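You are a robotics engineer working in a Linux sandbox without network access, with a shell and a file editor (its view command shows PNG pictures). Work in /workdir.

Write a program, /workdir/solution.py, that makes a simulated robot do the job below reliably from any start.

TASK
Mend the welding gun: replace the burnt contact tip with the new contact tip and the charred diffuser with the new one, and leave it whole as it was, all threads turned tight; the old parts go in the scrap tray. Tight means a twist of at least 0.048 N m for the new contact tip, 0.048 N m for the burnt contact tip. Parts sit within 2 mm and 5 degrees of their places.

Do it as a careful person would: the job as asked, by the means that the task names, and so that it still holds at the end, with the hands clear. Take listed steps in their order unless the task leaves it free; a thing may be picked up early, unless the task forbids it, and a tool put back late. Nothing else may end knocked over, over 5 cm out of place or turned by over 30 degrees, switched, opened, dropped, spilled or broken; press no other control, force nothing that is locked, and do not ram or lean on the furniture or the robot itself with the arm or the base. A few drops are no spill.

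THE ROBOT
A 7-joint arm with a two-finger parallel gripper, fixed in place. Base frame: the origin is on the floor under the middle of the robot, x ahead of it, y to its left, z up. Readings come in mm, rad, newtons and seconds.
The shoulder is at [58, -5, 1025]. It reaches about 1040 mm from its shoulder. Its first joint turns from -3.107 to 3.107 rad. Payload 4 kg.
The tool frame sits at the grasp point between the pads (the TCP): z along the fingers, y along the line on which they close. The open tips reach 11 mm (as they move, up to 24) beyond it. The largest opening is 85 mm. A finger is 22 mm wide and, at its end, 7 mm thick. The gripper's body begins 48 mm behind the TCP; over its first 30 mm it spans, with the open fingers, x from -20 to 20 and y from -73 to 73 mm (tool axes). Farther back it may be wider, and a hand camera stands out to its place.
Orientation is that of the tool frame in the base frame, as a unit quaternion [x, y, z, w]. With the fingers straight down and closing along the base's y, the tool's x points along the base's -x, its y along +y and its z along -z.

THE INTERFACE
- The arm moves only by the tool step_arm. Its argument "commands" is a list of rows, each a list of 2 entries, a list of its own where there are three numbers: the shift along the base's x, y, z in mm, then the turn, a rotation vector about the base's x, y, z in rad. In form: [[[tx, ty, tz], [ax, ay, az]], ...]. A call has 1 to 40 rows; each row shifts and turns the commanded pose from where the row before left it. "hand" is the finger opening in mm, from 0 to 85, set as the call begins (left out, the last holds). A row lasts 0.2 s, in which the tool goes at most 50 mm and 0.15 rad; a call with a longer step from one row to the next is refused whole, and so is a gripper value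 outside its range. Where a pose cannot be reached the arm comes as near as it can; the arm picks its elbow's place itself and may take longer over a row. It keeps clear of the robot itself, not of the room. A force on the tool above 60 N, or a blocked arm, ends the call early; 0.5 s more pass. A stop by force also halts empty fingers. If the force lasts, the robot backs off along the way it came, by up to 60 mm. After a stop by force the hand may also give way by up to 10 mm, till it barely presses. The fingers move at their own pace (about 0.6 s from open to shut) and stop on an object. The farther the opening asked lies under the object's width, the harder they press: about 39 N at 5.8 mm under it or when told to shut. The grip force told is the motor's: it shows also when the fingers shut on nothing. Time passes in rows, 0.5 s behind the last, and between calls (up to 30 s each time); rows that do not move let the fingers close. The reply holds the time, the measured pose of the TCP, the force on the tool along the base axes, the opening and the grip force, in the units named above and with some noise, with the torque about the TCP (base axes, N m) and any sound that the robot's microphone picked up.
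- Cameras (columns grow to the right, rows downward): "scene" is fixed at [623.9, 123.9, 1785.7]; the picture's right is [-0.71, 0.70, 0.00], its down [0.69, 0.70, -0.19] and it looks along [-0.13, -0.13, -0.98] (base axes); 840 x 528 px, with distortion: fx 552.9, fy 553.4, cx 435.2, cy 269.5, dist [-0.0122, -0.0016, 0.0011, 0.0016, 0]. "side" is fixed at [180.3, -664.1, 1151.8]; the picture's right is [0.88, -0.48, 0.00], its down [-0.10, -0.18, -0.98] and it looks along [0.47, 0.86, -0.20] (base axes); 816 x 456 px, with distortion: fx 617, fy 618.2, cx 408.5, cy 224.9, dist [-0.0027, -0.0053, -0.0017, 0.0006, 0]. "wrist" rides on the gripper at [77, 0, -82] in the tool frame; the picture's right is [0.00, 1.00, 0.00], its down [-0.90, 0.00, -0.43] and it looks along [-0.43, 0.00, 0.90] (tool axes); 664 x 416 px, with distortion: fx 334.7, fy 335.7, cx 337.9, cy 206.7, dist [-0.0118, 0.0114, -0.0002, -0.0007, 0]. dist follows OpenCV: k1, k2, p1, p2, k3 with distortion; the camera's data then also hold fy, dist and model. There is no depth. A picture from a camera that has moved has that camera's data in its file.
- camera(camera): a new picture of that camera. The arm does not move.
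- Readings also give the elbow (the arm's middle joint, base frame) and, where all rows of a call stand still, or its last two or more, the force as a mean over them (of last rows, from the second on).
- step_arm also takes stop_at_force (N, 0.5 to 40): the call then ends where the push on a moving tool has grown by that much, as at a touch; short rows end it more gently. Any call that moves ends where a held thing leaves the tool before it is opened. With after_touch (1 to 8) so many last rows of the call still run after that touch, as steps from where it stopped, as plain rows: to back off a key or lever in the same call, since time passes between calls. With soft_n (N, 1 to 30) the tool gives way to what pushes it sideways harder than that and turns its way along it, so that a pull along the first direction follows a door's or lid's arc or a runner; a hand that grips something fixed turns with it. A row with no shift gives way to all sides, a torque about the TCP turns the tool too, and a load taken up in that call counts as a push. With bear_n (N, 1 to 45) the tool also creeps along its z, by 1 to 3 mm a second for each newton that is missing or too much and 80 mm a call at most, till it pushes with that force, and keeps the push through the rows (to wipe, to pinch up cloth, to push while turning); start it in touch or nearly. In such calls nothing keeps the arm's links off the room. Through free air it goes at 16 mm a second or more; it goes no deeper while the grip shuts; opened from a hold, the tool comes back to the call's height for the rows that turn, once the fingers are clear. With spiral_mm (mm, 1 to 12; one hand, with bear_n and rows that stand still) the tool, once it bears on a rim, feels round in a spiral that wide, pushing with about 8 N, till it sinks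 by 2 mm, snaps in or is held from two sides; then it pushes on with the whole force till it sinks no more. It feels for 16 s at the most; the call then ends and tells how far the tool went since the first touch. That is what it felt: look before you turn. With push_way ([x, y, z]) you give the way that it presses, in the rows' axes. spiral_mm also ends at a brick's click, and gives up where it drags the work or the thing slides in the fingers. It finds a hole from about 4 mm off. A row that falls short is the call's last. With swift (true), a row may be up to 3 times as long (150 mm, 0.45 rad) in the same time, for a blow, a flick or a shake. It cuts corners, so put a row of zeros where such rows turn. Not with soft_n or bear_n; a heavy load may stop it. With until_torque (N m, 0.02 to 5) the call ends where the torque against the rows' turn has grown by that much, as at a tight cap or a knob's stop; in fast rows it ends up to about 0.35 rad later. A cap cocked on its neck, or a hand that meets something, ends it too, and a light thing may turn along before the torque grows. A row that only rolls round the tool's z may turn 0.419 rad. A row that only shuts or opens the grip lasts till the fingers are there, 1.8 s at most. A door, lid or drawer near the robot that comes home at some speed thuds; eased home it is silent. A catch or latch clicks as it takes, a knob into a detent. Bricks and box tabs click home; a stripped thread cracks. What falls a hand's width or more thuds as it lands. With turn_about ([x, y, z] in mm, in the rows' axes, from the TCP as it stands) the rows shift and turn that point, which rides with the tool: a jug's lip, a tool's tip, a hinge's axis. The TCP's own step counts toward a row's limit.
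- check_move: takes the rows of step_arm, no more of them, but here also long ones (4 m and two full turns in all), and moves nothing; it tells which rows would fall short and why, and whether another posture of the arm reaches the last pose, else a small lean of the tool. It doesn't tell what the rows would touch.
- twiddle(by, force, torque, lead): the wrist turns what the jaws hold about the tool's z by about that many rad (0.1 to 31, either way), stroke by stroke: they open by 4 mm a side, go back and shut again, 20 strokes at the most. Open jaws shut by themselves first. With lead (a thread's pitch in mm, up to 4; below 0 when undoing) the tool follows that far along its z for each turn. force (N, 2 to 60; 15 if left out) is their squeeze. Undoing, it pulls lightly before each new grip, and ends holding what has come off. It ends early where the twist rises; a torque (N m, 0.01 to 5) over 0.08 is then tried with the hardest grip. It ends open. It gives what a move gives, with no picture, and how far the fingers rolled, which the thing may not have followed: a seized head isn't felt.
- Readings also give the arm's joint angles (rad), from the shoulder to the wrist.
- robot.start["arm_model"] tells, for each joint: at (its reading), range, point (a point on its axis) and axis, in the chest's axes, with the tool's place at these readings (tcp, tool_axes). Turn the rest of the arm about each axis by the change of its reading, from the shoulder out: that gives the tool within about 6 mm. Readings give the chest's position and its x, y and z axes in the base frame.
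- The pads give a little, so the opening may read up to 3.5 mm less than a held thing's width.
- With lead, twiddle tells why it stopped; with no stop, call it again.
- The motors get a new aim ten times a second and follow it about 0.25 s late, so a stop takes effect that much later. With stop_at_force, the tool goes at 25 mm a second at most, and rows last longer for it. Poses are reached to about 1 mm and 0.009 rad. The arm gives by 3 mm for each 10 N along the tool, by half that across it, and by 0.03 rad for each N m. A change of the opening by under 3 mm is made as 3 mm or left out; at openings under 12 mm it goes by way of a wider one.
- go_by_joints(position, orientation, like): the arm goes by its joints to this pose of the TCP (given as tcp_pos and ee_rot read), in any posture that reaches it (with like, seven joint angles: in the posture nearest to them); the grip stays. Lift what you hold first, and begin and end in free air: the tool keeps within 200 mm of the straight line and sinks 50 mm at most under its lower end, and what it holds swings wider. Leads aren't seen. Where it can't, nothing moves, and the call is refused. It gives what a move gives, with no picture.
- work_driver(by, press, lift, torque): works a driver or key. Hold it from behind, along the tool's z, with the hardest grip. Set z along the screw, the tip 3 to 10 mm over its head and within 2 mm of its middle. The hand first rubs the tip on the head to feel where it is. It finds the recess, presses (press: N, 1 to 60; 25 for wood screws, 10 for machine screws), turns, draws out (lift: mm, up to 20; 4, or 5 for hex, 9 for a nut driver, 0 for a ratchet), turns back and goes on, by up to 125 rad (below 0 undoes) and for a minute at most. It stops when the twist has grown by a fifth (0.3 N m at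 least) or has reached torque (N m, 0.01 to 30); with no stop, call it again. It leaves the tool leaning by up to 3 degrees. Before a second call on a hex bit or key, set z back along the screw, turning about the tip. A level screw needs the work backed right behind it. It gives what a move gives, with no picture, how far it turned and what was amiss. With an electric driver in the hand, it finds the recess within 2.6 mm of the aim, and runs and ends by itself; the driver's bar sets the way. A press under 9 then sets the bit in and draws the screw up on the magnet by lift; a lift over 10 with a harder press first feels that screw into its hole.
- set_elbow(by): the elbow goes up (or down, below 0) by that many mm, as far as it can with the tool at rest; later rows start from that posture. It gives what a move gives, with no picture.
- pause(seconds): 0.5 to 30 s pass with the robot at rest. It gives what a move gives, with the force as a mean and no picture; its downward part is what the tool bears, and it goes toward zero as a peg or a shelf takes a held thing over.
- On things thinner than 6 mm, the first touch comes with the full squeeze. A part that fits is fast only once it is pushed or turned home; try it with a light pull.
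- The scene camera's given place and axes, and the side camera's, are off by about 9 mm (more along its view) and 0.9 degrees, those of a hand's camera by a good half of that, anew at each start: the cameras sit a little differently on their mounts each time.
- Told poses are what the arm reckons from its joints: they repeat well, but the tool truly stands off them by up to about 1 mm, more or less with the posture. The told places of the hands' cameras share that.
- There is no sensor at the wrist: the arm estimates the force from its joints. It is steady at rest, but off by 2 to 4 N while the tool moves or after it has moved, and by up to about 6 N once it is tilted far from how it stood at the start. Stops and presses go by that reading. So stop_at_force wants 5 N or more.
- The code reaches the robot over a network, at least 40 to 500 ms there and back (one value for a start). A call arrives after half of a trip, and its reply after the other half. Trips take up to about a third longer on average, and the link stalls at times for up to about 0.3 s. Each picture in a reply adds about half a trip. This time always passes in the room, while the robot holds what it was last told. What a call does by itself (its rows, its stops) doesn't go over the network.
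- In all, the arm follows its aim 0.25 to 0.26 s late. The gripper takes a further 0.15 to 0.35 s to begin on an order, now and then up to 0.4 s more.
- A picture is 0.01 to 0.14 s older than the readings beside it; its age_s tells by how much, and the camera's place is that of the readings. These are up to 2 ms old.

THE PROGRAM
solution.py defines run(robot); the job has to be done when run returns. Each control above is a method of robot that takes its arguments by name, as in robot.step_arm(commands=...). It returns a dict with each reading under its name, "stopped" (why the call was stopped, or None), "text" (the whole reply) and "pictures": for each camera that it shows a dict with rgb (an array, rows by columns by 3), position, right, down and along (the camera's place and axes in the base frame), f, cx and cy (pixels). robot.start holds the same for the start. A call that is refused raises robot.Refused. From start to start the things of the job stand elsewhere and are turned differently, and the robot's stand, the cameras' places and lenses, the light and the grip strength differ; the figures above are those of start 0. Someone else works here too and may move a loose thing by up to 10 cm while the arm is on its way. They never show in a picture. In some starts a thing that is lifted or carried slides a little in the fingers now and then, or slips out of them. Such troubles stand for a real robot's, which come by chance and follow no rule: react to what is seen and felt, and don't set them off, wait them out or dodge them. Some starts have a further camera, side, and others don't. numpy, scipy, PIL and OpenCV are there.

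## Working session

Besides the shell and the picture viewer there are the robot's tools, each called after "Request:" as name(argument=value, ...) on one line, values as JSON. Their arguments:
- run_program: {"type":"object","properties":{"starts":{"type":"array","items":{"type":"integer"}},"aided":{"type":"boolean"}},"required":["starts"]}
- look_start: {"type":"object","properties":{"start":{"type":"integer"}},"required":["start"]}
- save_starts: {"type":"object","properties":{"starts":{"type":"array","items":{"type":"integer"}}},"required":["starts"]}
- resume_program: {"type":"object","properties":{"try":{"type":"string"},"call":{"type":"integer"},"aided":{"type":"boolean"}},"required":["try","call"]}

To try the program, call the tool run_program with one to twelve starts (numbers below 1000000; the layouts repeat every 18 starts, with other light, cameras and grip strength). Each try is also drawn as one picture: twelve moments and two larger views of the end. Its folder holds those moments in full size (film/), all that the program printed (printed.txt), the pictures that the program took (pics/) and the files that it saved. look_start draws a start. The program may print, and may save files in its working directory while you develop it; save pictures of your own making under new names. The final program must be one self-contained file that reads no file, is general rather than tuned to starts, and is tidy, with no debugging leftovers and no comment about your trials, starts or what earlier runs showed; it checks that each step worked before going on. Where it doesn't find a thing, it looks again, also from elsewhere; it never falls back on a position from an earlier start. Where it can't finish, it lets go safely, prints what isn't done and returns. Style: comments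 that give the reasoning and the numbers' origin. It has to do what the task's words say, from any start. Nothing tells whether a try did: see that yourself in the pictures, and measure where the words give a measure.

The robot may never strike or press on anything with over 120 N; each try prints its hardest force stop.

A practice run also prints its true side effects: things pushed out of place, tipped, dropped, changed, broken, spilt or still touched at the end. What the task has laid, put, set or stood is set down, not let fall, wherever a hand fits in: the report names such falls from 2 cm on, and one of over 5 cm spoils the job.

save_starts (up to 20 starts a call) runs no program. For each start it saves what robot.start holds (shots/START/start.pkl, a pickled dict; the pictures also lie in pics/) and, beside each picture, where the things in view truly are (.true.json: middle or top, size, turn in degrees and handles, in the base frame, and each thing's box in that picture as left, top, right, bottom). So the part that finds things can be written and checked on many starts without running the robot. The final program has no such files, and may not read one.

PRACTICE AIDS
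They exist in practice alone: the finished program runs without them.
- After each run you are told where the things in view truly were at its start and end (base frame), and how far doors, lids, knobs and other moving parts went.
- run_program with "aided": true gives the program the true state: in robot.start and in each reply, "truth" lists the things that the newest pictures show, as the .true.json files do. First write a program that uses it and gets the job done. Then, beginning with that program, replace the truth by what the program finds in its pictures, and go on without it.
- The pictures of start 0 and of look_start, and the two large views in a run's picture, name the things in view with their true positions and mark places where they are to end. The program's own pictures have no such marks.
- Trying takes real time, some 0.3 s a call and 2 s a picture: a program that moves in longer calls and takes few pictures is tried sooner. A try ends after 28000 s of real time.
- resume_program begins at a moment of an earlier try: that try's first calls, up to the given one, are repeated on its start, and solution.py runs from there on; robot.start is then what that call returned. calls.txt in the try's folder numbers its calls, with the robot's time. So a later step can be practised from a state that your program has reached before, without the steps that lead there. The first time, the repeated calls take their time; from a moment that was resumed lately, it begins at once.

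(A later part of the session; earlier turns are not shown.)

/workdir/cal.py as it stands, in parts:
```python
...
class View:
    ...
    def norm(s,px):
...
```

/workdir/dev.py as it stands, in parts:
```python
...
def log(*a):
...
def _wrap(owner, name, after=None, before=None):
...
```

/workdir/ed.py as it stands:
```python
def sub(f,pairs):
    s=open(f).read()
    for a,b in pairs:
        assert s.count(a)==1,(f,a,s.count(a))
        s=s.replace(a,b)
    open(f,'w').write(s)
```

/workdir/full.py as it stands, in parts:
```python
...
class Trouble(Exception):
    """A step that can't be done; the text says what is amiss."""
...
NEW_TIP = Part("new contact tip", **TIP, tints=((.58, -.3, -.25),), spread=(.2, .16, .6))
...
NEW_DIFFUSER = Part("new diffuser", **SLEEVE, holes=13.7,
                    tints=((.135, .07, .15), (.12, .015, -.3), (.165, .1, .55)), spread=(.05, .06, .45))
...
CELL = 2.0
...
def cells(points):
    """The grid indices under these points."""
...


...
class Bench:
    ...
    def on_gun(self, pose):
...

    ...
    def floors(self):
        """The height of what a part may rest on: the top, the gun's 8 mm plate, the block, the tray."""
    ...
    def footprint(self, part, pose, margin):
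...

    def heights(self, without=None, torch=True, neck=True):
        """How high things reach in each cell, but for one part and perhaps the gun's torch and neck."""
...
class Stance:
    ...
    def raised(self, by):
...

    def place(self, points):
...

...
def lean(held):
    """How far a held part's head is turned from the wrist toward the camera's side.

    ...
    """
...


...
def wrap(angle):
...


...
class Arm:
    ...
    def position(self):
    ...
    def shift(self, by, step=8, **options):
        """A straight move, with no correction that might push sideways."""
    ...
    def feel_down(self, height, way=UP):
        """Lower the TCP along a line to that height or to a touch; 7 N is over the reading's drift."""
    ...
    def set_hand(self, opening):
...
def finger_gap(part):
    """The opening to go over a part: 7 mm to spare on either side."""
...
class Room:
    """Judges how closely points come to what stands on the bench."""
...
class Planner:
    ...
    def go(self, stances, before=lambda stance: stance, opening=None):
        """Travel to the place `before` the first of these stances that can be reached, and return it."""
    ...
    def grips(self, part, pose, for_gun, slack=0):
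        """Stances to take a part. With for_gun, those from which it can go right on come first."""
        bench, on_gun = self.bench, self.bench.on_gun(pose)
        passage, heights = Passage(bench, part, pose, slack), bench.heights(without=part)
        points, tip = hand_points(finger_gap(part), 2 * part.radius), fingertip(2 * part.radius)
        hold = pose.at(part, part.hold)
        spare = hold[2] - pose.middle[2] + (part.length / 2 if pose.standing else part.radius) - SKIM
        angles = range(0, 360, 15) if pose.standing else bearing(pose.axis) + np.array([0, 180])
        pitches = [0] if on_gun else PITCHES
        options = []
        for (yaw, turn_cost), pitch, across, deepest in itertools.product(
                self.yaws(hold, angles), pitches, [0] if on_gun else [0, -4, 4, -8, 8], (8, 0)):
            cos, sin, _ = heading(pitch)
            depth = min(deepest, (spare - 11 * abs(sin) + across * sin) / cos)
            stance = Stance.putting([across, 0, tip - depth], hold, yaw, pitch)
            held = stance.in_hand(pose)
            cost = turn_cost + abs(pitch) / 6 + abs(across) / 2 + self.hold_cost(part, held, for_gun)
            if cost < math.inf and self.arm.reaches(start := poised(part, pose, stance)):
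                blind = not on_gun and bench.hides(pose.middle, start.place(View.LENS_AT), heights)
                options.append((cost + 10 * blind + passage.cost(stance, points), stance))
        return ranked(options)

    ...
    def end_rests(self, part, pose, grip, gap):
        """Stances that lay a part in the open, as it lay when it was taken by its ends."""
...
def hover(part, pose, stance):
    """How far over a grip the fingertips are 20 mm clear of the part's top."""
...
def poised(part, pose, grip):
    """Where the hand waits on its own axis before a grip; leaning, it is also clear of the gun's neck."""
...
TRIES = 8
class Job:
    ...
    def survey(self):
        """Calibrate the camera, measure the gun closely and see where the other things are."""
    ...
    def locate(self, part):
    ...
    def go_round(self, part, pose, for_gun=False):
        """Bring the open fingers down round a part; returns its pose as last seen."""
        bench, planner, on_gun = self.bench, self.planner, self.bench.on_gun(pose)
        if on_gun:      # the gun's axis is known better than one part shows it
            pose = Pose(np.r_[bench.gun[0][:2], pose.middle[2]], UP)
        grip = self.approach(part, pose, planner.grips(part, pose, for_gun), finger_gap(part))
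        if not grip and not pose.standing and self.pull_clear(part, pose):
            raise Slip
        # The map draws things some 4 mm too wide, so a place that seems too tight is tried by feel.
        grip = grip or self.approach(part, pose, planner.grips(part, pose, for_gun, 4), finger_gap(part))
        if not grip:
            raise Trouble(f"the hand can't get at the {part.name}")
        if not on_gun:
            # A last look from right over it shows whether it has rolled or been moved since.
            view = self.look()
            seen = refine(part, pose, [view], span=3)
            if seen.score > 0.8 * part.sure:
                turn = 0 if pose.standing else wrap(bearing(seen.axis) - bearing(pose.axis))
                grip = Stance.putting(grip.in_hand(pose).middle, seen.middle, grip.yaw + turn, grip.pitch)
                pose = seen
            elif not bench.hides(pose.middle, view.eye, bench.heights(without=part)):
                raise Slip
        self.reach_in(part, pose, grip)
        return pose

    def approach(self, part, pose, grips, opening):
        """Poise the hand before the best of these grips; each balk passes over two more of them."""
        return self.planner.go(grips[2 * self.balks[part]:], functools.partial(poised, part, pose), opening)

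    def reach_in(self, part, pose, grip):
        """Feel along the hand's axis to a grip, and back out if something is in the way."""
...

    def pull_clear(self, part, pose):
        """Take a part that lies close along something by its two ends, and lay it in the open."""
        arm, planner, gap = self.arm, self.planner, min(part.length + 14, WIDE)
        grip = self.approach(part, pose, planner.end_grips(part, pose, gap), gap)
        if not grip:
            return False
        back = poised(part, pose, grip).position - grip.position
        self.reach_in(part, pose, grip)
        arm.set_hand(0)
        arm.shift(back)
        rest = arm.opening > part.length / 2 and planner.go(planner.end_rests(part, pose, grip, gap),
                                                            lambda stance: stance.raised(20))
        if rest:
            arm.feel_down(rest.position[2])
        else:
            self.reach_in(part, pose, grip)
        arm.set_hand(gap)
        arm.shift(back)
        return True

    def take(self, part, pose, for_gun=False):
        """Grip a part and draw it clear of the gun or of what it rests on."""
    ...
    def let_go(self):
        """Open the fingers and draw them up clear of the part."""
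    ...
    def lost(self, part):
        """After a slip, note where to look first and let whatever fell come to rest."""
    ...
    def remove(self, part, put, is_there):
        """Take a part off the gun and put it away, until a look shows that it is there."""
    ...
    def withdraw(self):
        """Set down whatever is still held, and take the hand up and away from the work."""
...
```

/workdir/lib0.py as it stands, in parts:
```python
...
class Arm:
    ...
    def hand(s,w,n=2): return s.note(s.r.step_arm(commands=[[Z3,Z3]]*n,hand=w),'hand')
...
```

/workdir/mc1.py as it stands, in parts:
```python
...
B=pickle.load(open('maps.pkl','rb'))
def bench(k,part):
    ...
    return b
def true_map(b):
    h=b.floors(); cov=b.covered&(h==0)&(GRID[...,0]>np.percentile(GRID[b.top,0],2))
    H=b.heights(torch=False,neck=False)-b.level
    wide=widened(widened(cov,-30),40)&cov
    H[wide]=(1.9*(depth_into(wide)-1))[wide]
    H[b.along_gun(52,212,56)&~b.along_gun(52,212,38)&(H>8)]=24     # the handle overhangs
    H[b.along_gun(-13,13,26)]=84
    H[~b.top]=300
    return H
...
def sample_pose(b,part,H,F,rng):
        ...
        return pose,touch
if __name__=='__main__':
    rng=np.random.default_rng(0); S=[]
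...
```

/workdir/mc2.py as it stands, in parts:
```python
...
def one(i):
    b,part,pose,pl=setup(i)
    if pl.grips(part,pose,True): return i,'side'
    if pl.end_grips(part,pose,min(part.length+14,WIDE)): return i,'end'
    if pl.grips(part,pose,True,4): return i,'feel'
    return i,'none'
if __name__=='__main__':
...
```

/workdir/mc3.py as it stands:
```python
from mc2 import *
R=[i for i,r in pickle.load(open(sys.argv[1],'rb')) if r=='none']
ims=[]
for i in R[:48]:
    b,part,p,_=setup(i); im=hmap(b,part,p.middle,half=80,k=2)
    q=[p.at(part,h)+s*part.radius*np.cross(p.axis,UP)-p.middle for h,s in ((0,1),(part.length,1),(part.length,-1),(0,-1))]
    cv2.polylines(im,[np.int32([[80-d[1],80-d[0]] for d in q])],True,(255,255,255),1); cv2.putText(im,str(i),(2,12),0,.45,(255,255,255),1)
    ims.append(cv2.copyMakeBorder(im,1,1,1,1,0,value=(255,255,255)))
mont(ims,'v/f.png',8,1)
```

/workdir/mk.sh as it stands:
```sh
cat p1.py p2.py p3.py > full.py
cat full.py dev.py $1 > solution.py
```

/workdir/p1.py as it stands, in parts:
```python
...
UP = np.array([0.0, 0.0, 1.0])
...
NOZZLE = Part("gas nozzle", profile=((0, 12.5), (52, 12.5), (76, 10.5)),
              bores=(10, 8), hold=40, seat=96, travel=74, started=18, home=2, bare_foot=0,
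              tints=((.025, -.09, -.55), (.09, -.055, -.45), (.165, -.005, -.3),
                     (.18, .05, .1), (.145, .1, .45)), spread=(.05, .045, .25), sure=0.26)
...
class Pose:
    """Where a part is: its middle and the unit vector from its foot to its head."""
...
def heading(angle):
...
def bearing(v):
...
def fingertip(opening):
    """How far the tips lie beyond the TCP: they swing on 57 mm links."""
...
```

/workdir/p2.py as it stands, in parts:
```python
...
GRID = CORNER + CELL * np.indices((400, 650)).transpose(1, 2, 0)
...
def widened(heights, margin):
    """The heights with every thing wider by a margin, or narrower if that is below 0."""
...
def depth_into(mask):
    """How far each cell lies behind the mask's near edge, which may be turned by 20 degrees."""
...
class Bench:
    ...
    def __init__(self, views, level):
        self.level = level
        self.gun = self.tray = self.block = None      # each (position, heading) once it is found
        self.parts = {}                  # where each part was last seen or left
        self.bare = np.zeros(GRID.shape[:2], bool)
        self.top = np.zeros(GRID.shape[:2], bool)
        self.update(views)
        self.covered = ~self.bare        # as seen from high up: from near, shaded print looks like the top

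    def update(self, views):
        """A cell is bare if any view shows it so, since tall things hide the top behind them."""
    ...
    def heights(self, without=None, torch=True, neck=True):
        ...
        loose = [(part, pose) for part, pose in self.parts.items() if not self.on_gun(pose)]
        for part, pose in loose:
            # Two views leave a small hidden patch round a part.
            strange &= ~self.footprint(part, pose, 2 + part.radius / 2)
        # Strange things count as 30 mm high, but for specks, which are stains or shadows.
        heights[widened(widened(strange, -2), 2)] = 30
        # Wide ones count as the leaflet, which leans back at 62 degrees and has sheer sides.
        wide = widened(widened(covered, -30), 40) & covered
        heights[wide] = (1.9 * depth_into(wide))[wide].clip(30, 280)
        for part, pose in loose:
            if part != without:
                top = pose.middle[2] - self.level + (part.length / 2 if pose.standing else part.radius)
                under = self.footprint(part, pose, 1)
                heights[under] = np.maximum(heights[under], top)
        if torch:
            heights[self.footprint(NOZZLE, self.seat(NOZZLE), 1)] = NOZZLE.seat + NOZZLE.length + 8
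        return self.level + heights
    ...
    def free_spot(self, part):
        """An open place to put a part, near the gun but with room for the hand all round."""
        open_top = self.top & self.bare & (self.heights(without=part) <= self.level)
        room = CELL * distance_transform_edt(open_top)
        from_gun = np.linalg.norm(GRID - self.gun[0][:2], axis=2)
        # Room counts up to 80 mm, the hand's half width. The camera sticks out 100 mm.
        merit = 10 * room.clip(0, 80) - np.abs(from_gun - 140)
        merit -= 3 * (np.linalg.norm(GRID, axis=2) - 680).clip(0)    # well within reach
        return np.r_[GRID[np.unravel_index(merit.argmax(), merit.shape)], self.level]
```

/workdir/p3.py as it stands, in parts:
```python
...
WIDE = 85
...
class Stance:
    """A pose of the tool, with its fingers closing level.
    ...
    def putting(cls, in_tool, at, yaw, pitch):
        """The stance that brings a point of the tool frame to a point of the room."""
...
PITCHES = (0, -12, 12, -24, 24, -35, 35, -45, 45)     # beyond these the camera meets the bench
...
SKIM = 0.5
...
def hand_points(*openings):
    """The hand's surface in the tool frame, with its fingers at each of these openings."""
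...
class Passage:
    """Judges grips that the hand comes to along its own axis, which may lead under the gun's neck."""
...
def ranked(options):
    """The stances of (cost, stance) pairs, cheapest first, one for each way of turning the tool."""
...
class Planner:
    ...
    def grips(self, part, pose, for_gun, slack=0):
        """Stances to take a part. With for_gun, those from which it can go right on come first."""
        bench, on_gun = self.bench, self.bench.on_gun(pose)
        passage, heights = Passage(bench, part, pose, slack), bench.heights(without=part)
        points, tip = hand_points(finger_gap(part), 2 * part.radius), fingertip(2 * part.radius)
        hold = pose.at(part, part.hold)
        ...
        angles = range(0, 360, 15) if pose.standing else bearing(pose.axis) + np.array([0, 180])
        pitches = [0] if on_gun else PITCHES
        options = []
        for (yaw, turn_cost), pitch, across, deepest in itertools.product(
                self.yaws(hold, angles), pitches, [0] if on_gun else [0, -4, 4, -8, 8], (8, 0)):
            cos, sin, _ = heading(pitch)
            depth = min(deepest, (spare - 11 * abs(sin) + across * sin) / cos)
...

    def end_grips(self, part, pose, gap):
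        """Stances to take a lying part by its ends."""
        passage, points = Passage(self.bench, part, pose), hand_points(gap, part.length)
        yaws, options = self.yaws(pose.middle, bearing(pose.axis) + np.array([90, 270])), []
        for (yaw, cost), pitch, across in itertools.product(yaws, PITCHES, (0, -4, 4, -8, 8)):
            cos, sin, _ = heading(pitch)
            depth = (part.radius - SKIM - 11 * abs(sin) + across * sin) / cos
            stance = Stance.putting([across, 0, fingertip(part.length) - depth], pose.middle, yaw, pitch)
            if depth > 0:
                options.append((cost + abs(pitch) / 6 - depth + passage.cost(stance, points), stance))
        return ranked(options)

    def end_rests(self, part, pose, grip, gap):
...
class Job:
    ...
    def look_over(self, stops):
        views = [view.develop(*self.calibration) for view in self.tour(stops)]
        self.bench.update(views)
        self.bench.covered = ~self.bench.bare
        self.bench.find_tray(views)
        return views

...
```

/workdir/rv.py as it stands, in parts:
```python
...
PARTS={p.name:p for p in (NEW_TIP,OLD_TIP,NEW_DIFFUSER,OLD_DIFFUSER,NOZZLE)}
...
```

View /workdir/v/f.png

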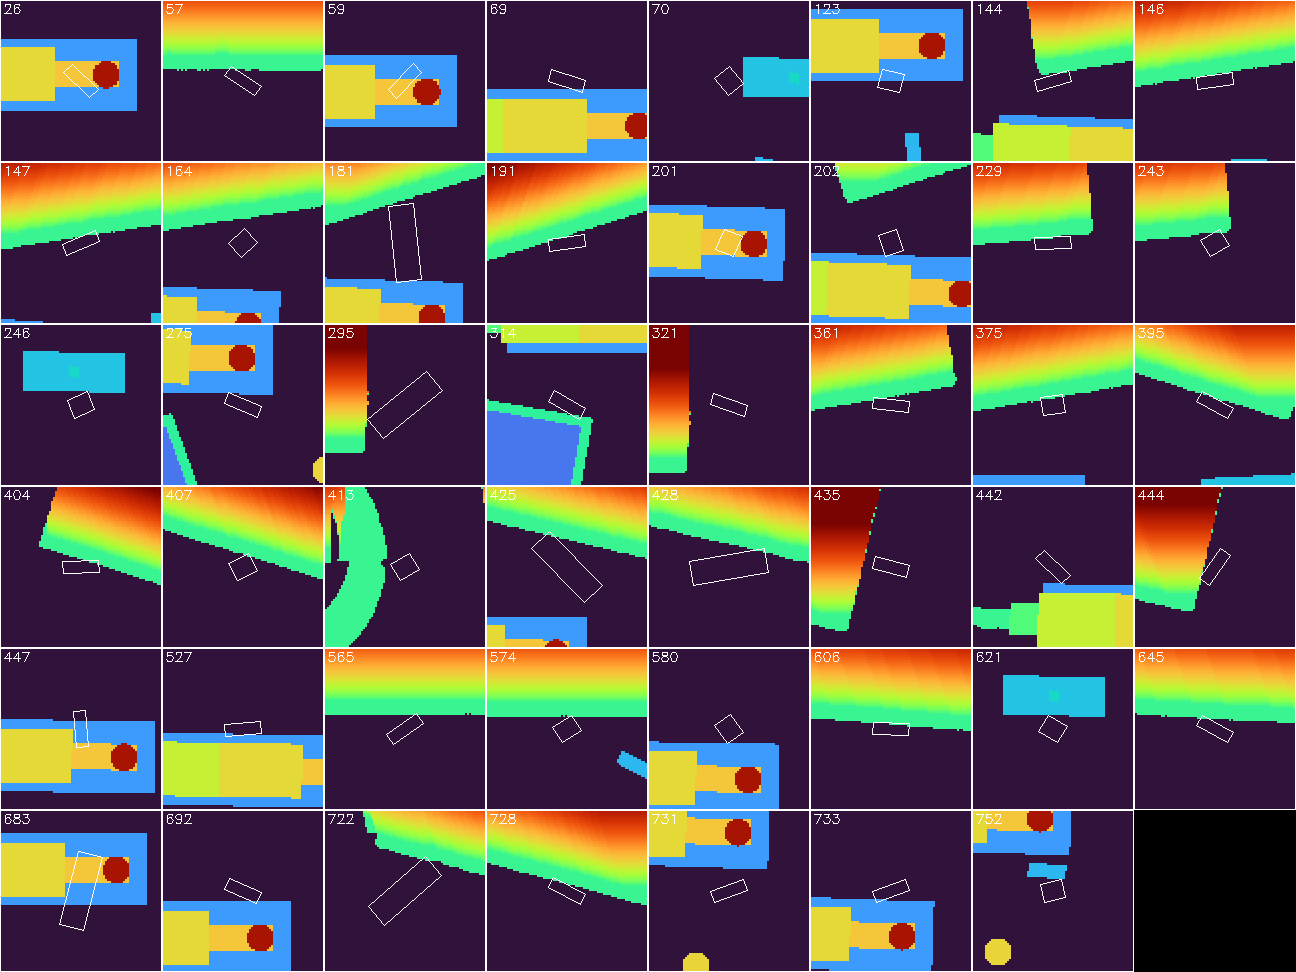

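```bash
cd /workdir && cat > e10.py <<'E'
from ed import sub
sub('p2.py',[
('''        self.update(views)
        self.covered = ~self.bare        # as seen from high up: from near, shaded print looks like the top
''','''        self.covered = np.ones(GRID.shape[:2], bool)     # by the things that are there to stay
        self.overlook(views)

    def overlook(self, views):
        """Take in views from high up. From near, the leaflet's shaded print looks like the top."""
        self.update(views)
        # Something narrow that is new is a fallen part, even if it touches the leaflet.
        new = ~self.bare & ~self.covered
        self.covered = ~self.bare & (self.covered | widened(widened(new, -20), 20))
'''),
("(1.9 * depth_into(wide))[wide].clip(30, 280)","(1.9 * depth_into(wide))[wide].clip(0, 280)"),
('''        # Room counts up to 80 mm, the hand's half width. The camera sticks out 100 mm.
        merit = 10 * room.clip(0, 80) - np.abs(from_gun - 140)
''','''        # Room counts up to 100 mm, which is as far as the camera sticks out from the hand.
        merit = 10 * room.clip(0, 100) - np.abs(from_gun - 140)
'''),
])
sub('p3.py',[
('''        self.bench.update(views)
        self.bench.covered = ~self.bench.bare
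''','''        self.bench.overlook(views)
'''),
('''        pitches = [0] if on_gun else PITCHES
        options = []
        for (yaw, turn_cost), pitch, across, deepest in itertools.product(
                self.yaws(hold, angles), pitches, [0] if on_gun else [0, -4, 4, -8, 8], (8, 0)):
''','''        # A lying part may have only one end clear of what it has rolled against.
        reach = 0 if on_gun else 8 if pose.standing else 28
        options = []
        for (yaw, turn_cost), pitch, across, deepest in itertools.product(
                self.yaws(hold, angles), [0] if on_gun else PITCHES, range(-reach, reach + 1, 4), (8, 0)):
'''),
('''    def end_grips(self, part, pose, gap):
        """Stances to take a lying part by its ends."""
        passage, points = Passage(self.bench, part, pose), hand_points(gap, part.length)
        yaws, options = self.yaws(pose.middle, bearing(pose.axis) + np.array([90, 270])), []
        for (yaw, cost), pitch, across in itertools.product(yaws, PITCHES, (0, -4, 4, -8, 8)):
            cos, sin, _ = heading(pitch)
            depth = (part.radius - SKIM - 11 * abs(sin) + across * sin) / cos
            stance = Stance.putting([across, 0, fingertip(part.length) - depth], pose.middle, yaw, pitch)
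            if depth > 0:
                options.append((cost + abs(pitch) / 6 - depth + passage.cost(stance, points), stance))
        return ranked(options)
''','''    def end_grips(self, part, pose, gap, slack):
        """Stances to take a lying part by its ends. Friction holds it even if it lies askew."""
        passage, points = Passage(self.bench, part, pose, slack), hand_points(gap, part.length)
        options = []
        for skew in range(-45, 46, 9):
            # The pads meet the two rims this far to either side of the part's middle.
            apart = max(heading(abs(skew)) @ [-part.profile[0][1], part.length / 2, 0], 0)
            yaws = self.yaws(pose.middle, bearing(pose.axis) + skew + np.array([90, 270]))
            for (yaw, cost), pitch, across in itertools.product(yaws, PITCHES, range(-10, 11, 2)):
                cos, sin, _ = heading(pitch)
                depth = (part.radius - SKIM - 11 * abs(sin) + across * sin) / cos
                if depth > apart * abs(sin) and abs(across) + apart * cos < 11:
                    in_tool = [across, 0, fingertip(part.length) - depth]
                    stance = Stance.putting(in_tool, pose.middle, yaw, pitch)
                    cost += abs(skew) / 3 + abs(pitch) / 6 + abs(across) / 4 - depth
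                    options.append((cost + passage.cost(stance, points), stance))
        return ranked(options)
'''),
])
E
python e10.py && sh mk.sh && python - <<'E'
import re
s=open('mc2.py').read()
s=s.replace("""    if pl.end_grips(part,pose,min(part.length+14,WIDE)): return i,'end'
    if pl.grips(part,pose,True,4): return i,'feel'
""","""    gap=min(part.length+14,WIDE)
    if pl.end_grips(part,pose,gap,0): return i,'end'
    if part is not NOZZLE and np.linalg.norm((b.parts[NOZZLE].middle-pose.middle)[:2])<100:
        b.parts[NOZZLE]=Pose(b.free_spot(NOZZLE)+38*UP,UP,.5)
        if pl.grips(part,pose,True) or pl.end_grips(part,pose,gap,0): return i,'room'
    if pl.grips(part,pose,True,4): return i,'feel'
    if pl.end_grips(part,pose,gap,4): return i,'feel end'
""")
open('mc2.py','w').write(s)
E
export OMP_NUM_THREADS=1 OPENBLAS_NUM_THREADS=1; time timeout 560 python mc2.py mc_base.pkl;  python mc3.py mc_last.pkl
```

```text
[(('gas nozzle', 'end'), 33), (('gas nozzle', 'feel'), 1), (('gas nozzle', 'side'), 11), (('new contact tip', 'end'), 49), (('new contact tip', 'feel end'), 1), (('new contact tip', 'none'), 4), (('new contact tip', 'side'), 8), (('new diffuser', 'end'), 48), (('new diffuser', 'feel end'), 1), (('new diffuser', 'none'), 1), (('new diffuser', 'room'), 1), (('new diffuser', 'side'), 15)]
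26 0 new contact tip [673. 127. 753.] along 27 side 6 z 14 ang -44 noz 176 tray 111
59 1 new contact tip [643. 172. 754.] along 23 side -13 z 14 ang 46 noz 168 tray 120
201 4 new diffuser [682. 227. 758.] along 26 side -0 z 18 ang 68 noz 175 tray 193
435 10 new contact tip [826. -55. 746.] along -202 side -149 z 6 ang -14 noz 367 tray 432
447 10 new contact tip [710. 195. 754.] along 45 side -28 z 14 ang -83 noz 166 tray 158
real	1m11.063s
user	1m46.806s
sys	0m31.136s
```

```bash
cd /workdir && cat > e11.py <<'E'
from ed import sub
sub('p3.py',[
('''        bench, planner, on_gun = self.bench, self.planner, self.bench.on_gun(pose)
        if on_gun:      # the gun's axis is known better than one part shows it
            pose = Pose(np.r_[bench.gun[0][:2], pose.middle[2]], UP)
        grip = self.approach(part, pose, planner.grips(part, pose, for_gun), finger_gap(part))
        if not grip and not pose.standing and self.pull_clear(part, pose):
            raise Slip
        # The map draws things some 4 mm too wide, so a place that seems too tight is tried by feel.
        grip = grip or self.approach(part, pose, planner.grips(part, pose, for_gun, 4), finger_gap(part))
        if not grip:
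            raise Trouble(f"the hand can't get at the {part.name}")
''','''        bench, on_gun = self.bench, self.bench.on_gun(pose)
        if on_gun:      # the gun's axis is known better than one part shows it
            pose = Pose(np.r_[bench.gun[0][:2], pose.middle[2]], UP)
        grip = self.come_at(part, pose, for_gun)
'''),
('''    def approach(self, part, pose, grips, opening):
''','''    def come_at(self, part, pose, for_gun):
        """Poise the hand before a grip and return that. Where there is no room for one, make some."""
        # The map draws things some 4 mm too wide, so a place that seems too tight is at last tried by feel.
        for slack in (0, 4):
            grips = self.planner.grips(part, pose, for_gun, slack)
            if grip := self.approach(part, pose, grips, finger_gap(part)):
                return grip
            if not pose.standing and self.pull_clear(part, pose, slack):
                raise Slip
            if part is not NOZZLE and self.move_nozzle_from(pose):
                return self.come_at(part, pose, for_gun)
        raise Trouble(f"the hand can't get at the {part.name}")

    def approach(self, part, pose, grips, opening):
'''),
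('''    def pull_clear(self, part, pose):
        """Take a part that lies close along something by its two ends, and lay it in the open."""
        arm, planner, gap = self.arm, self.planner, min(part.length + 14, WIDE)
        grip = self.approach(part, pose, planner.end_grips(part, pose, gap), gap)
''','''    def move_nozzle_from(self, pose):
        """Park the nozzle anew if a hand at this pose could meet it: half their widths make 86 mm."""
        def aside(nozzle):
            return self.bench.on_gun(nozzle) or np.linalg.norm((nozzle.middle - pose.middle)[:2]) > 95

        if NOZZLE not in self.bench.parts or aside(self.bench.parts[NOZZLE]):
            return False
        self.remove(NOZZLE, self.park, aside)
        return True

    def pull_clear(self, part, pose, slack):
        """Take a part that lies close to something by its two ends, and lay it in the open."""
        arm, planner, gap = self.arm, self.planner, min(part.length + 14, WIDE)
        grip = self.approach(part, pose, planner.end_grips(part, pose, gap, slack), gap)
'''),
('''        rest = arm.opening > part.length / 2 and planner.go(planner.end_rests(part, pose, grip, gap),
                                                            lambda stance: stance.raised(20))
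        if rest:
            arm.feel_down(rest.position[2])
        else:
            self.reach_in(part, pose, grip)
        arm.set_hand(gap)
        arm.shift(back)
        return True
''','''        if arm.opening > part.radius:      # it may have swung round between the pads
            rest = planner.go(planner.end_rests(part, pose, grip, gap), lambda stance: stance.raised(20))
            if rest:
                arm.feel_down(rest.position[2])
            else:
                self.reach_in(part, pose, grip)
            arm.set_hand(gap)
            arm.shift(hover(part, pose, grip) * UP)
        return True
'''),
])
E
python e11.py && python - <<'E'
src=open('mc1.py').read()
a=src.index('def true_map'); b=src.index("if __name__")
open('xw.py','w').write('''
# practice only: lay parts against obstacles, then let the program recover them
'''+src[a:b]+'''
def _recover(job, part, then):
    for k in range(TRIES):
        pose = job.locate(part)
        try:
            job.take(part, pose, for_gun=True); then(); return k
        except Slip:
            job.lost(part)
    raise Trouble('no luck')
def _topple(job):
    arm, part = job.arm, job.arm.part
    spot = job.bench.free_spot(part); yaw = arm.stance.yaw; pitch = 52 - lean(arm.held)
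    opts = []
    for y, c in job.planner.yaws(spot):
        st = Stance.putting(arm.held.middle, spot + UP * (part.length / 2 * .62 + part.radius * .8 + 6), y, min(pitch, 45) if pitch > 0 else pitch)
        opts.append((c + Room(job.bench.heights(part)).cost(st.raised(6).place(hand_points(finger_gap(part)))), st.raised(6)))
    st = job.planner.go(ranked(opts), lambda s: s.raised(20))
    if st: arm.feel_down(st.position[2])
    job.let_go(); job.lost(part)
def _trial(job, part, rng):
    b, pl, arm = job.bench, job.planner, job.arm
    Q = job.locate(part)
    for _ in range(2):
        if Q.standing: _recover(job, part, lambda: _topple(job)); Q = job.locate(part)
    if Q.standing: return log('TRIAL skipped: stands')
    gap = min(part.length + 14, WIDE)
    del b.parts[part]; b.bare |= b.footprint(part, Q, 14) & (b.floors() == 0)
    H, F = true_map(b), b.floors(); b.parts[part] = Q
    while True:
        P, touch = sample_pose(b, part, H, F, rng)
        if not touch or pl.grips(part, P, True): continue
        G = (pl.end_grips(part, P, gap, 0) or pl.end_grips(part, P, gap, 4))[:1]
        if not G: continue
        G = G[0]; skew = wrap(2 * (G.yaw - 90 - bearing(P.axis))) / 2
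        if abs(skew) > 1 or rng.random() < .3: break
    rel = (P.middle - G.position) @ G.tool; d = bearing(Q.axis) - bearing(P.axis)
    pas = Passage(b, part, Q)
    picks = ranked((c + pas.cost(s, hand_points(gap, part.length)), s) for y, c in pl.yaws(Q.middle, [G.yaw + d, G.yaw + d + 180]) for s in [Stance.putting(rel, Q.middle, y, G.pitch)])
    g = job.approach(part, Q, picks, gap)
    if not g:
        _recover(job, part, job.park); return log('TRIAL skipped: no pick')
    log('TRIAL', part.name, 'at', P.middle, 'heading %.0f skew %.0f pitch %.0f' % (bearing(P.axis), skew, G.pitch), rel)
    try:
        job.reach_in(part, Q, g); arm.set_hand(0); log('   closed', arm.opening); arm.shift(poised(part, Q, g).position - g.position); log('   lifted', arm.opening)
        if pl.go([G], functools.partial(poised, part, P)):
            with contextlib.suppress(Slip): job.reach_in(part, P, G)
        log('   laid', arm.opening, arm.position - G.position)
        arm.set_hand(gap); arm.shift(poised(part, P, G).position - G.position)
    except Slip: pass
    job.balks[part] = 0; job.lost(part); t0 = SPY.t
    try:
        seen = job.locate(part); t = T[part.name]
        log('   lies', np.array(t['centre']) - P.middle, 'yaw', t['yaw'], 'side grips', len(pl.grips(part, seen, True)))
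        k = _recover(job, part, job.park); log('RESULT ok', k, '%.0f s' % (SPY.t - t0)); print('ok', k, end='; ')
    except Trouble as e:
        log('RESULT failed', e); print('FAILED', part.name, e, end='; '); job.withdraw(); return 'stuck'
def _steps(job):
    def trials():
        rng = np.random.default_rng(int(SPY.start['pictures']['wrist']['rgb'].astype(int).sum()))
        job.survey(); job.remove(NOZZLE, job.park, lambda pose: not job.bench.on_gun(pose)); stuck = set()
        for part in (NEW_TIP, NEW_DIFFUSER, NEW_TIP, NEW_DIFFUSER, NEW_TIP, NOZZLE, NOZZLE):
            try:
                if part not in stuck and _trial(job, part, rng): stuck.add(part)
            except Trouble as e: log('TRIAL broke', e); stuck.add(part); job.withdraw()
    return [('trials', trials)]
Job.steps = _steps
_wrap(Job, 'approach', lambda r, j, part, pose, grips, opening: log('  approach', len(grips), 'opening', opening, r and 'skew %.0f pitch %.0f' % (wrap(2 * (r.yaw - bearing(pose.axis))) / 2, r.pitch), r and (pose.middle - r.position) @ r.tool))
_wrap(Arm, 'set_hand', lambda r, a, o: o == 0 and log('   shut', a.opening, a.reading['force']))
_wrap(Job, 'move_nozzle_from', lambda r, j, p: r and log('  MOVED NOZZLE'))
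''')
E
sh mk.sh xw.py; awk 'length>108' full.py | head; python -c "import solution"; rm -f log.txt
python - <<'E'
from mc1 import *
for k in sorted(B):
    b=bench(k,NEW_TIP); s=b.parts.pop(NOZZLE).middle
    m=B[k]
    for n,(c,a) in m['loose'].items(): b.parts[PARTS[n]]=Pose(c,a,.5)
    room=CELL*distance_transform_edt(b.top&b.bare&(b.heights()<=b.level))
    print(k,b.gun[0][:2].round(),s[:2],'room %.0f dist %.0f'%(room[cells(s)],np.linalg.norm((s-b.gun[0])[:2])))
E
```

```text
0 [679. 100.] [582. -24.] room 100 dist 157
1 [630. 149.] [502.  80.] room 100 dist 146
2 [530. 100.] [436. -10.] room 100 dist 145
3 [680. 200.] [542. 222.] room 104 dist 140
4 [680. 200.] [584.  82.] room 100 dist 153
5 [630. 200.] [490. 174.] room 100 dist 142
6 [580.  50.] [450. -14.] room 100 dist 145
7 [530.  50.] [392.  24.] room 102 dist 140
8 [581. 249.] [482.  66.] room 100 dist 208
9 [630.  50.] [496. 110.] room 100 dist 147
10 [681. 150.] [544. 180.] room 102 dist 140
11 [631.  50.] [506. -24.] room 100 dist 145
12 [680. 150.] [540. 144.] room 104 dist 140
13 [630.  50.] [492.  30.] room 102 dist 140
14 [581.  51.] [ 484. -150.] room 100 dist 223
15 [580. 150.] [432.  20.] room 100 dist 197
16 [580. 150.] [446. 190.] room 100 dist 140
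17 [681. 150.] [586. -18.] room 100 dist 193
```

Request:
run_program(starts=[133,134,135,136], aided=true)

```text
start 133: the program ran to its end; ended at 1278 s after 670 calls; force stops 0; side effects: none; picture: runs/034_start133/film.png
truly, at the start (base frame, mm): new diffuser middle [604.0, 110.0, 751.0], turned -149.0 degrees; new contact tip middle [669.0, 8.0, 746.0], turned 93.0 degrees; gas nozzle middle [530.0, 50.0, 874.0], turned -90.0 degrees; burnt contact tip middle [530.0, 50.0, 892.0], turned -90.0 degrees; scrap tray top [388.0, 257.0, 744.0], turned -102.0 degrees
truly, at the end (base frame, mm): new diffuser middle [428.0, -99.0, 749.0], turned 15.0 degrees; new contact tip middle [663.0, 153.0, 746.0], turned 15.0 degrees; gas nozzle middle [652.0, -40.0, 753.0], turned 150.0 degrees; burnt contact tip middle [530.0, 50.0, 892.0], turned -90.0 degrees; charred diffuser middle [530.0, 50.0, 869.0], turned -90.0 degrees; scrap tray top [388.0, 257.0, 744.0], turned -102.0 degrees; scrap tray middle [388.0, 257.0, 754.0], turned -102.0 degrees; leaflet middle [869.0, 100.0, 873.0], turned -90.0 degrees
ok 1; ok 1; ok 0; ok 1; ok 1; ok 1; The gun is mended and the old parts are in the scrap tray.
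cpu 153 elbow 1094 {'LOST': 13, 'LOOK_OVER': 2, 'left the tool': 1, '-> None': 3, 'take #': 15}

start 134: the program ran to its end; ended at 996 s after 587 calls; force stops 0; side effects: none; picture: runs/034_start134/film.png
truly, at the start (base frame, mm): new diffuser middle [566.0, 145.0, 751.0], turned 140.0 degrees; new contact tip middle [495.0, 184.0, 746.0], turned 39.0 degrees; gas nozzle middle [580.0, 250.0, 874.0], turned -90.0 degrees; burnt contact tip middle [580.0, 250.0, 892.0], turned -90.0 degrees; scrap tray top [450.0, 336.0, 744.0], turned -77.0 degrees; scrap tray middle [450.0, 336.0, 754.0], turned -77.0 degrees
truly, at the end (base frame, mm): new diffuser middle [468.0, 170.0, 749.0], turned -121.0 degrees; new contact tip middle [457.0, -44.0, 746.0], turned -60.0 degrees; gas nozzle middle [457.0, -166.0, 753.0], turned -60.0 degrees; burnt contact tip middle [580.0, 250.0, 892.0], turned -90.0 degrees; charred diffuser middle [580.0, 250.0, 869.0], turned -82.0 degrees; scrap tray top [443.0, 346.0, 744.0], turned -75.0 degrees; leaflet middle [801.0, 191.0, 873.0], turned -80.0 degrees; scrap tray middle [443.0, 346.0, 754.0], turned -75.0 degrees
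ok 0; ok 1; ok 2; ok 0; ok 0; ok 0; ok 0; The gun is mended and the old parts are in the scrap tray.
cpu 133 elbow 1122 {'LOST': 12, 'take #': 13}

start 135: the program ran to its end; ended at 1411 s after 656 calls; force stops 0; side effects: wg diffuser on the floor; wg nozzle on the floor; picture: runs/034_start135/film.png
truly, at the start (base frame, mm): new diffuser middle [542.0, 8.0, 751.0], turned 83.0 degrees; new contact tip middle [603.0, -33.0, 746.0], turned -169.0 degrees; gas nozzle middle [630.0, 50.0, 874.0], turned -90.0 degrees; burnt contact tip middle [630.0, 50.0, 892.0], turned -90.0 degrees; scrap tray top [488.0, 306.0, 744.0], turned -107.0 degrees; scrap tray middle [488.0, 306.0, 754.0], turned -107.0 degrees
truly, at the end (base frame, mm): new diffuser middle [376.0, -283.0, 10.0], turned 146.0 degrees; new contact tip middle [492.0, 31.0, 746.0], turned 90.0 degrees; gas nozzle middle [258.0, -99.0, 13.0], turned 111.0 degrees; burnt contact tip middle [630.0, 50.0, 892.0], turned -90.0 degrees; charred diffuser middle [630.0, 50.0, 869.0], turned -120.0 degrees; scrap tray top [488.0, 306.0, 744.0], turned -107.0 degrees; scrap tray middle [488.0, 306.0, 754.0], turned -107.0 degrees
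ok 1; ok 1; ok 1; FAILED new diffuser the arm was held up on its way (stopped in row 15: the held thing left the tool; the commanded pose is now the measured one); ok 0; The gun is mended and the old parts are in the scrap tray.
cpu 186 elbow 1120 {'LOST': 10, 'LOOK_OVER': 4, 'left the tool': 3, '-> None': 13, 'take #': 10, 'thud': 6}

start 136: the program ran to its end; ended at 916 s after 527 calls; force stops 0; side effects: none; picture: runs/034_start136/film.png
truly, at the start (base frame, mm): new diffuser middle [476.0, -66.0, 751.0], turned 162.0 degrees; new contact tip middle [607.0, 18.0, 746.0], turned -7.0 degrees; gas nozzle middle [680.0, 150.0, 874.0], turned -90.0 degrees; burnt contact tip middle [680.0, 150.0, 892.0], turned -90.0 degrees; scrap tray top [536.0, 377.0, 744.0], turned -71.0 degrees
truly, at the end (base frame, mm): new diffuser middle [504.0, 87.0, 749.0], turned -121.0 degrees; new contact tip middle [590.0, -129.0, 746.0], turned -180.0 degrees; gas nozzle middle [526.0, 67.0, 753.0], turned -39.0 degrees; scrap tray top [536.0, 377.0, 744.0], turned -71.0 degrees; scrap tray middle [536.0, 377.0, 754.0], turned -71.0 degrees
ok 0; ok 1; ok 0; ok 0; ok 1; The gun is mended and the old parts are in the scrap tray.
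cpu 107 elbow 1075 {'LOST': 10, 'left the tool': 3, 'take #': 11, 'thud': 1}
```

```bash
cd /workdir && for s in 133 134 135 136; do echo "== $s"; grep -E "^TRIAL|RESULT|closed|lifted|laid|lies|pull_clear|MOVED|left the tool|thud|LOOK_OVER|approach.*opening (50|36|85) |^   shut (1[3-9]|[2-9][0-9]|[0-5]\.)" runs/034_start$s/log.txt | grep -v "shut 18\.\|shut 19\.\|shut 24\.\|shut 25\." | cut -c1-170; done
```

```text
== 133
  approach 0 opening 50 None None
TRIAL skipped: no pick
  approach 2 opening 36 skew 72 pitch -24 [ 8.  -0.  22.8]
TRIAL new diffuser at [757.9  87.3 749.9] heading 117 skew -18 pitch -24 [ 8.  -0.  22.8]
   shut 22.0 [-0.7, 0.9, 1.0]
   closed 22.0
   lifted 22.0
   laid 22.0 [ 0.4 -0.4  0.2]
   lies [ 2.1  0.7 -0.9] yaw 15.0 side grips 0
pull_clear #157 329s new diffuser
  approach 27 opening 36 skew 72 pitch 0 [-8.  -0.  15.2]
   shut 22.0 [0.6, -0.2, 1.3]
RESULT ok 1 101 s
  approach 1 opening 50 skew 81 pitch 0 [ 8.  -0.  17.5]
TRIAL new contact tip at [548.5 -79.1 746.4] heading 30 skew -9 pitch 0 [ 8.  -0.  17.5]
   shut 36.5 [0.0, -0.2, 1.3]
   closed 36.5
   lifted 36.5
   laid 36.5 [0.2 1.6 0. ]
   lies [ 0.5  1.1 -0.4] yaw -61.0 side grips 0
pull_clear #245 477s new contact tip
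  approach 25 opening 50 skew 72 pitch 0 [ 8.   0.  17.5]
   shut 35.7 [-0.3, 1.7, 3.7]
   #253 493s step_arm {} [547.3, -69.7, 796.2] F [0.4, 0.4, -1.6] w 24.1 stopped in row 6: the held thing left the tool
LOOK_OVER #273 528s
RESULT ok 1 154 s
  approach 2 opening 36 skew 81 pitch 0 [-10.   -0.   15.2]
TRIAL new diffuser at [626.5 -62.  749.9] heading -63 skew -9 pitch 0 [-10.    0.   15.2]
   shut 22.3 [0.7, 0.8, 0.5]
   closed 22.3
   lifted 22.3
   laid 22.3 [0.4 0.  0.1]
   lies [-0.5 -0.  -0.9] yaw 21.0 side grips 11
RESULT ok 0 55 s
  approach 2 opening 50 skew 81 pitch 0 [10.   0.  17.5]
TRIAL new contact tip at [485.7 129.  746.4] heading -73 skew -9 pitch 0 [10.   0.  17.5]
   shut 36.5 [0.7, 0.9, -0.5]
   closed 36.5
   lifted 36.5
   laid 36.5 [0.1 0.1 0.2]
   lies [-2.7 -2.  -0.4] yaw 18.0 side grips 0
pull_clear #418 790s new contact tip
  approach 26 opening 50 skew 72 pitch 0 [ 6.  -0.  17.5]
   shut 35.7 [0.8, 0.2, 1.1]
RESULT ok 1 102 s
  approach 1 opening 85 skew 81 pitch 12 [-6.  -0.   5.3]
TRIAL gas nozzle at [583.1  81.7 752.9] heading 103 skew -9 pitch 12 [-6.  -0.   5.3]
   shut 78.3 [0.4, 0.3, -0.3]
   closed 78.3
   lifted 78.3
   laid 78.0 [-0.9 -0.2  0.2]
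   lies [-1.1  0.3  0.1] yaw 100.0 side grips 0
pull_clear #528 999s gas nozzle
  approach 29 opening 85 skew 81 pitch 0 [-2.  0.  2.]
   shut 78.3 [-0.4, 0.4, 0.4]
RESULT ok 1 97 s
  approach 2 opening 85 skew 90 pitch 0 [-10.  -0.   2.]
TRIAL gas nozzle at [761.6 -92.8 752.9] heading 100 skew -0 pitch 0 [-10.  -0.   2.]
   shut 76.0 [2.2, 0.1, -0.7]
   closed 76.0
   lifted 76.0
   laid 76.0 [-0.1  0.3  0.2]
   lies [-0.6 -0.2  0.1] yaw 100.0 side grips 0
LOOK_OVER #604 1140s
pull_clear #629 1198s gas nozzle
  approach 41 opening 85 skew -90 pitch 0 [-4.  0.  2.]
   shut 76.0 [0.0, 2.0, 0.7]
RESULT ok 1 151 s
== 134
  approach 2 opening 50 skew 45 pitch -12 [ 0.  -0.  19.7]
TRIAL new contact tip at [635.9 339.6 745.7] heading -35 skew -45 pitch -12 [ 0.  -0.  19.7]
   closed 12.0
   lifted 12.0
   laid 12.0 [-146.5 -168.1   36.9]
   lies [-140.9 -158.6    0.3] yaw -5.0 side grips 8
RESULT ok 0 45 s
  approach 2 opening 36 skew 63 pitch 0 [-8.   0.  15.2]
TRIAL new diffuser at [637.8  46.1 749.2] heading 125 skew -27 pitch 0 [-8.   0.  15.2]
   shut 27.5 [1.0, 0.0, -0.4]
   closed 27.5
   lifted 27.5
   laid 27.5 [ 0.1  0.5 -0.1]
   lies [-5.8 -4.1 -0.2] yaw -143.0 side grips 0
pull_clear #167 311s new diffuser
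  approach 30 opening 36 skew 54 pitch 0 [-10.    0.   15.2]
   shut 28.0 [0.3, -1.2, -1.4]
RESULT ok 1 92 s
  approach 2 opening 50 skew -72 pitch 12 [ 2.   0.  19.3]
TRIAL new contact tip at [519.3 264.9 745.7] heading 37 skew 18 pitch 12 [ 2.   0.  19.3]
   shut 36.0 [-0.9, -0.1, 1.0]
   closed 36.0
   lifted 36.0
   laid 36.0 [ 0.6 -0.1  1.1]
   lies [ 1.7 -0.9  0.3] yaw 126.0 side grips 0
pull_clear #262 467s new contact tip
  approach 0 opening 50 None None
pull_clear #282 499s new contact tip
  approach 0 opening 50 None None
pull_clear #282 499s new contact tip
  approach 13 opening 50 skew -81 pitch 35 [ 4.  -0.  21.2]
   shut 36.5 [0.1, 1.0, -0.1]
RESULT ok 2 134 s
  approach 2 opening 36 skew -54 pitch 24 [ 2.  -0.  18.4]
TRIAL new diffuser at [530.8 263.3 749.2] heading 34 skew 36 pitch 24 [ 2.  -0.  18.4]
   shut 28.0 [-1.6, 0.3, 0.1]
   closed 28.0
   lifted 28.0
   laid 28.0 [0.  0.2 0.4]
   lies [ 1.2 -1.3 -0.2] yaw -54.0 side grips 0
pull_clear #363 649s new diffuser
  approach 0 opening 36 None None
RESULT ok 0 65 s
  approach 2 opening 50 skew -81 pitch -12 [10.  -0.  21.9]
TRIAL new contact tip at [633.8 285.4 745.7] heading -99 skew 9 pitch -12 [10.  -0.  21.9]
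   shut 36.5 [-0.4, -0.1, 2.8]
   closed 36.5
   lifted 36.5
   laid 36.5 [-113.6 -384.8   36.9]
   lies [ -84.8 -393.4    0.3] yaw -60.0 side grips 18
RESULT ok 0 48 s
  approach 2 opening 85 skew 72 pitch 12 [-6.  -0.   5.3]
TRIAL gas nozzle at [710.1 424.2 752.2] heading -125 skew -18 pitch 12 [-6.  -0.   5.3]
   shut 78.7 [-0.1, -0.9, 0.6]
   closed 78.7
   lifted 78.7
   laid 78.7 [-120.5 -534.6   58.6]
   lies [-127.1 -530.2    0.8] yaw -58.0 side grips 16
RESULT ok 0 50 s
  approach 2 opening 85 skew 81 pitch 0 [-4.  0.  2.]
TRIAL gas nozzle at [665.7 400.6 752.2] heading -84 skew -9 pitch 0 [-4.  0.  2.]
   shut 78.1 [-0.7, 0.4, -1.0]
   closed 78.1
   lifted 78.1
   laid 78.1 [-230.3 -337.4   53.3]
   lies [-235.7 -336.6    0.8] yaw -64.0 side grips 12
RESULT ok 0 53 s
== 135
   #37 96s step_arm {} [552.3, 82.9, 916.8] F [-0.3, 1.9, 1.3] w 0.0 heard: thud | stopped in row 10: the held thing left the tool
   #39 100s pause {'seconds': 2} [552.4, 83.0, 916.9] F [-0.3, 2.1, 1.0] w 38.8 heard: thud
LOOK_OVER #47 115s
LOOK_OVER #93 232s
  approach 1 opening 50 skew -81 pitch 0 [-10.   -0.   17.5]
TRIAL new contact tip at [756.7 -59.  745.2] heading -121 skew 9 pitch 0 [-10.    0.   17.5]
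   shut 36.5 [0.3, 2.5, 0.2]
   closed 36.5
   lifted 36.5
   laid 36.5 [-0.2  0.4  0.4]
   lies [-3.7  3.   0.8] yaw 149.0 side grips 0
pull_clear #168 395s new contact tip
  approach 13 opening 50 skew -81 pitch 0 [-8.  -0.  17.5]
   shut 36.5 [0.2, 0.8, -0.4]
RESULT ok 1 128 s
  approach 2 opening 36 skew -81 pitch 0 [-4.   0.  15.2]
TRIAL new diffuser at [741.8 -93.6 748.7] heading 38 skew 9 pitch 0 [-4.   0.  15.2]
   shut 22.4 [-0.9, 2.7, -0.2]
   closed 22.4
   lifted 22.4
   laid 22.0 [-0.2 -0.4  0.2]
   lies [ 0.2 -0.4  0.3] yaw 138.0 side grips 0
pull_clear #296 640s new diffuser
  approach 22 opening 36 skew -81 pitch 0 [-8.  -0.  15.2]
   shut 22.4 [0.7, 2.0, 1.4]
RESULT ok 1 105 s
  approach 2 opening 50 skew -81 pitch 35 [ 2.  -0.  22.6]
TRIAL new contact tip at [635.4   9.7 745.2] heading 163 skew 9 pitch 35 [ 2.  -0.  22.6]
   shut 36.5 [0.4, 4.1, 1.5]
   closed 36.5
   lifted 36.5
   laid 36.5 [0.4 0.1 0.4]
   lies [0.6 0.3 0.8] yaw -107.0 side grips 0
pull_clear #382 802s new contact tip
  approach 16 opening 50 skew -81 pitch 35 [ 2.   0.  22.6]
   shut 36.5 [-1.9, 2.8, -0.2]
RESULT ok 1 109 s
  approach 2 opening 36 skew -63 pitch 0 [-10.   -0.   15.2]
TRIAL new diffuser at [767.8 -21.5 748.7] heading 42 skew 27 pitch 0 [-10.   -0.   15.2]
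   shut 22.0 [0.2, 1.0, 2.1]
   closed 22.0
   lifted 22.0
   laid 22.0 [-0.2  0.   0.2]
   lies [ 5.2 -2.5  0.3] yaw 158.0 side grips 0
pull_clear #466 970s new diffuser
  approach 8 opening 36 skew -90 pitch 12 [-10.   -0.   19.5]
   shut 22.0 [0.6, 1.4, 1.4]
   #484 1012s step_arm {} [562.3, 25.6, 951.9] F [0.5, 1.4, 1.9] w 0.0 heard: thud, thud | stopped in row 15: the held thing left the tool
RESULT failed the arm was held up on its way (stopped in row 15: the held thing left the tool; the commanded pose is now the measured one)
   #486 1015s step_arm {} [499.8, 99.6, 1090.0] F [-1.3, 2.8, -0.5] w 0.0 heard: thud, thud
  approach 2 opening 50 skew -45 pitch 0 [ 0.   0.  17.5]
TRIAL new contact tip at [683.9 173.3 745.2] heading -136 skew 45 pitch 0 [ 0.   0.  17.5]
   closed 12.2
   lifted 12.2
   laid 12.2 [0.6 0.2 1.7]
   lies [-1.9  0.7  0.8] yaw 90.0 side grips 6
RESULT ok 0 61 s
LOOK_OVER #554 1144s
LOOK_OVER #604 1274s
TRIAL broke the gas nozzle can't be found
== 136
  approach 1 opening 50 skew 63 pitch -35 [-6.   0.  19.8]
TRIAL new contact tip at [630.5 145.3 746.8] heading 122 skew -27 pitch -35 [-6.   0.  19.8]
   closed 11.9
   lifted 11.9
   laid 11.9 [-0.1 -0.3  0.2]
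   lies [-10.5  -3.3  -0.8] yaw -83.0 side grips 6
RESULT ok 0 70 s
  approach 2 opening 36 skew 81 pitch 0 [ 2.  -0.  15.2]
TRIAL new diffuser at [733.7  15.3 750.3] heading 136 skew -9 pitch 0 [ 2.   0.  15.2]
   shut 22.1 [-0.2, 1.8, -0.7]
   closed 22.1
   lifted 22.1
   laid 22.1 [ 0.3 -0.2  0.9]
   lies [-1.7 -2.3 -0.3] yaw -143.0 side grips 0
pull_clear #204 378s new diffuser
  approach 71 opening 36 skew -90 pitch -12 [-0.  -0.  17.4]
   shut 22.1 [-0.3, 0.8, 0.4]
RESULT ok 1 97 s
  approach 2 opening 50 skew 72 pitch 0 [-8.   0.  17.5]
TRIAL new contact tip at [789.4 150.7 746.8] heading -92 skew -18 pitch 0 [-8.   0.  17.5]
   shut 35.7 [0.4, 1.6, 0.3]
   closed 35.7
   lifted 35.7
   laid 35.7 [-192.  -119.2   32.6]
   lies [-205.4 -113.7   -0.8] yaw -31.0 side grips 13
RESULT ok 0 52 s
  approach 2 opening 36 skew -45 pitch -24 [ 8.   0.  22.8]
TRIAL new diffuser at [730.7 213.2 750.3] heading -157 skew 45 pitch -24 [ 8.   0.  22.8]
   shut 27.9 [-1.5, 1.3, -0.1]
   closed 27.9
   lifted 27.9
   laid 27.9 [ -84.  -357.    46.7]
   lies [ -52.7 -461.2    0.7] yaw -140.0 side grips 21
RESULT ok 0 60 s
  approach 2 opening 50 skew 81 pitch 35 [ 4.   0.  21.2]
TRIAL new contact tip at [656.9 112.1 746.8] heading -163 skew -9 pitch 35 [ 4.   0.  21.2]
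   shut 36.4 [-0.4, 0.2, -0.3]
   closed 36.4
   lifted 36.4
   laid 36.4 [ 0.2 -0.4  0.5]
   lies [ 0.1 -2.1 -0.8] yaw -73.0 side grips 0
pull_clear #410 719s new contact tip
  approach 18 opening 50 skew 72 pitch 35 [ 4.   0.  21.2]
RESULT ok 1 106 s
   #480 836s step_arm {} [594.6, 70.0, 818.3] F [-2.2, 0.9, -0.2] w 0.0 stopped in row 16: the held thing left the tool
  approach 2 opening 85 skew 72 pitch 0 [-4. -0.  2.]
TRIAL gas nozzle at [764.   84.2 753.3] heading -88 skew -18 pitch 0 [-4. -0.  2.]
   shut 78.9 [0.6, 1.6, 1.5]
   closed 78.9
   lifted 78.9
   #523 911s step_arm {} [624.3, 164.3, 950.2] F [0.2, 0.9, 0.1] w 66.6 heard: thud | stopped in row 16: the held thing left the tool
TRIAL broke the arm was held up on its way (stopped in row 16: the held thing left the tool; the commanded pose is now the measured one)
```

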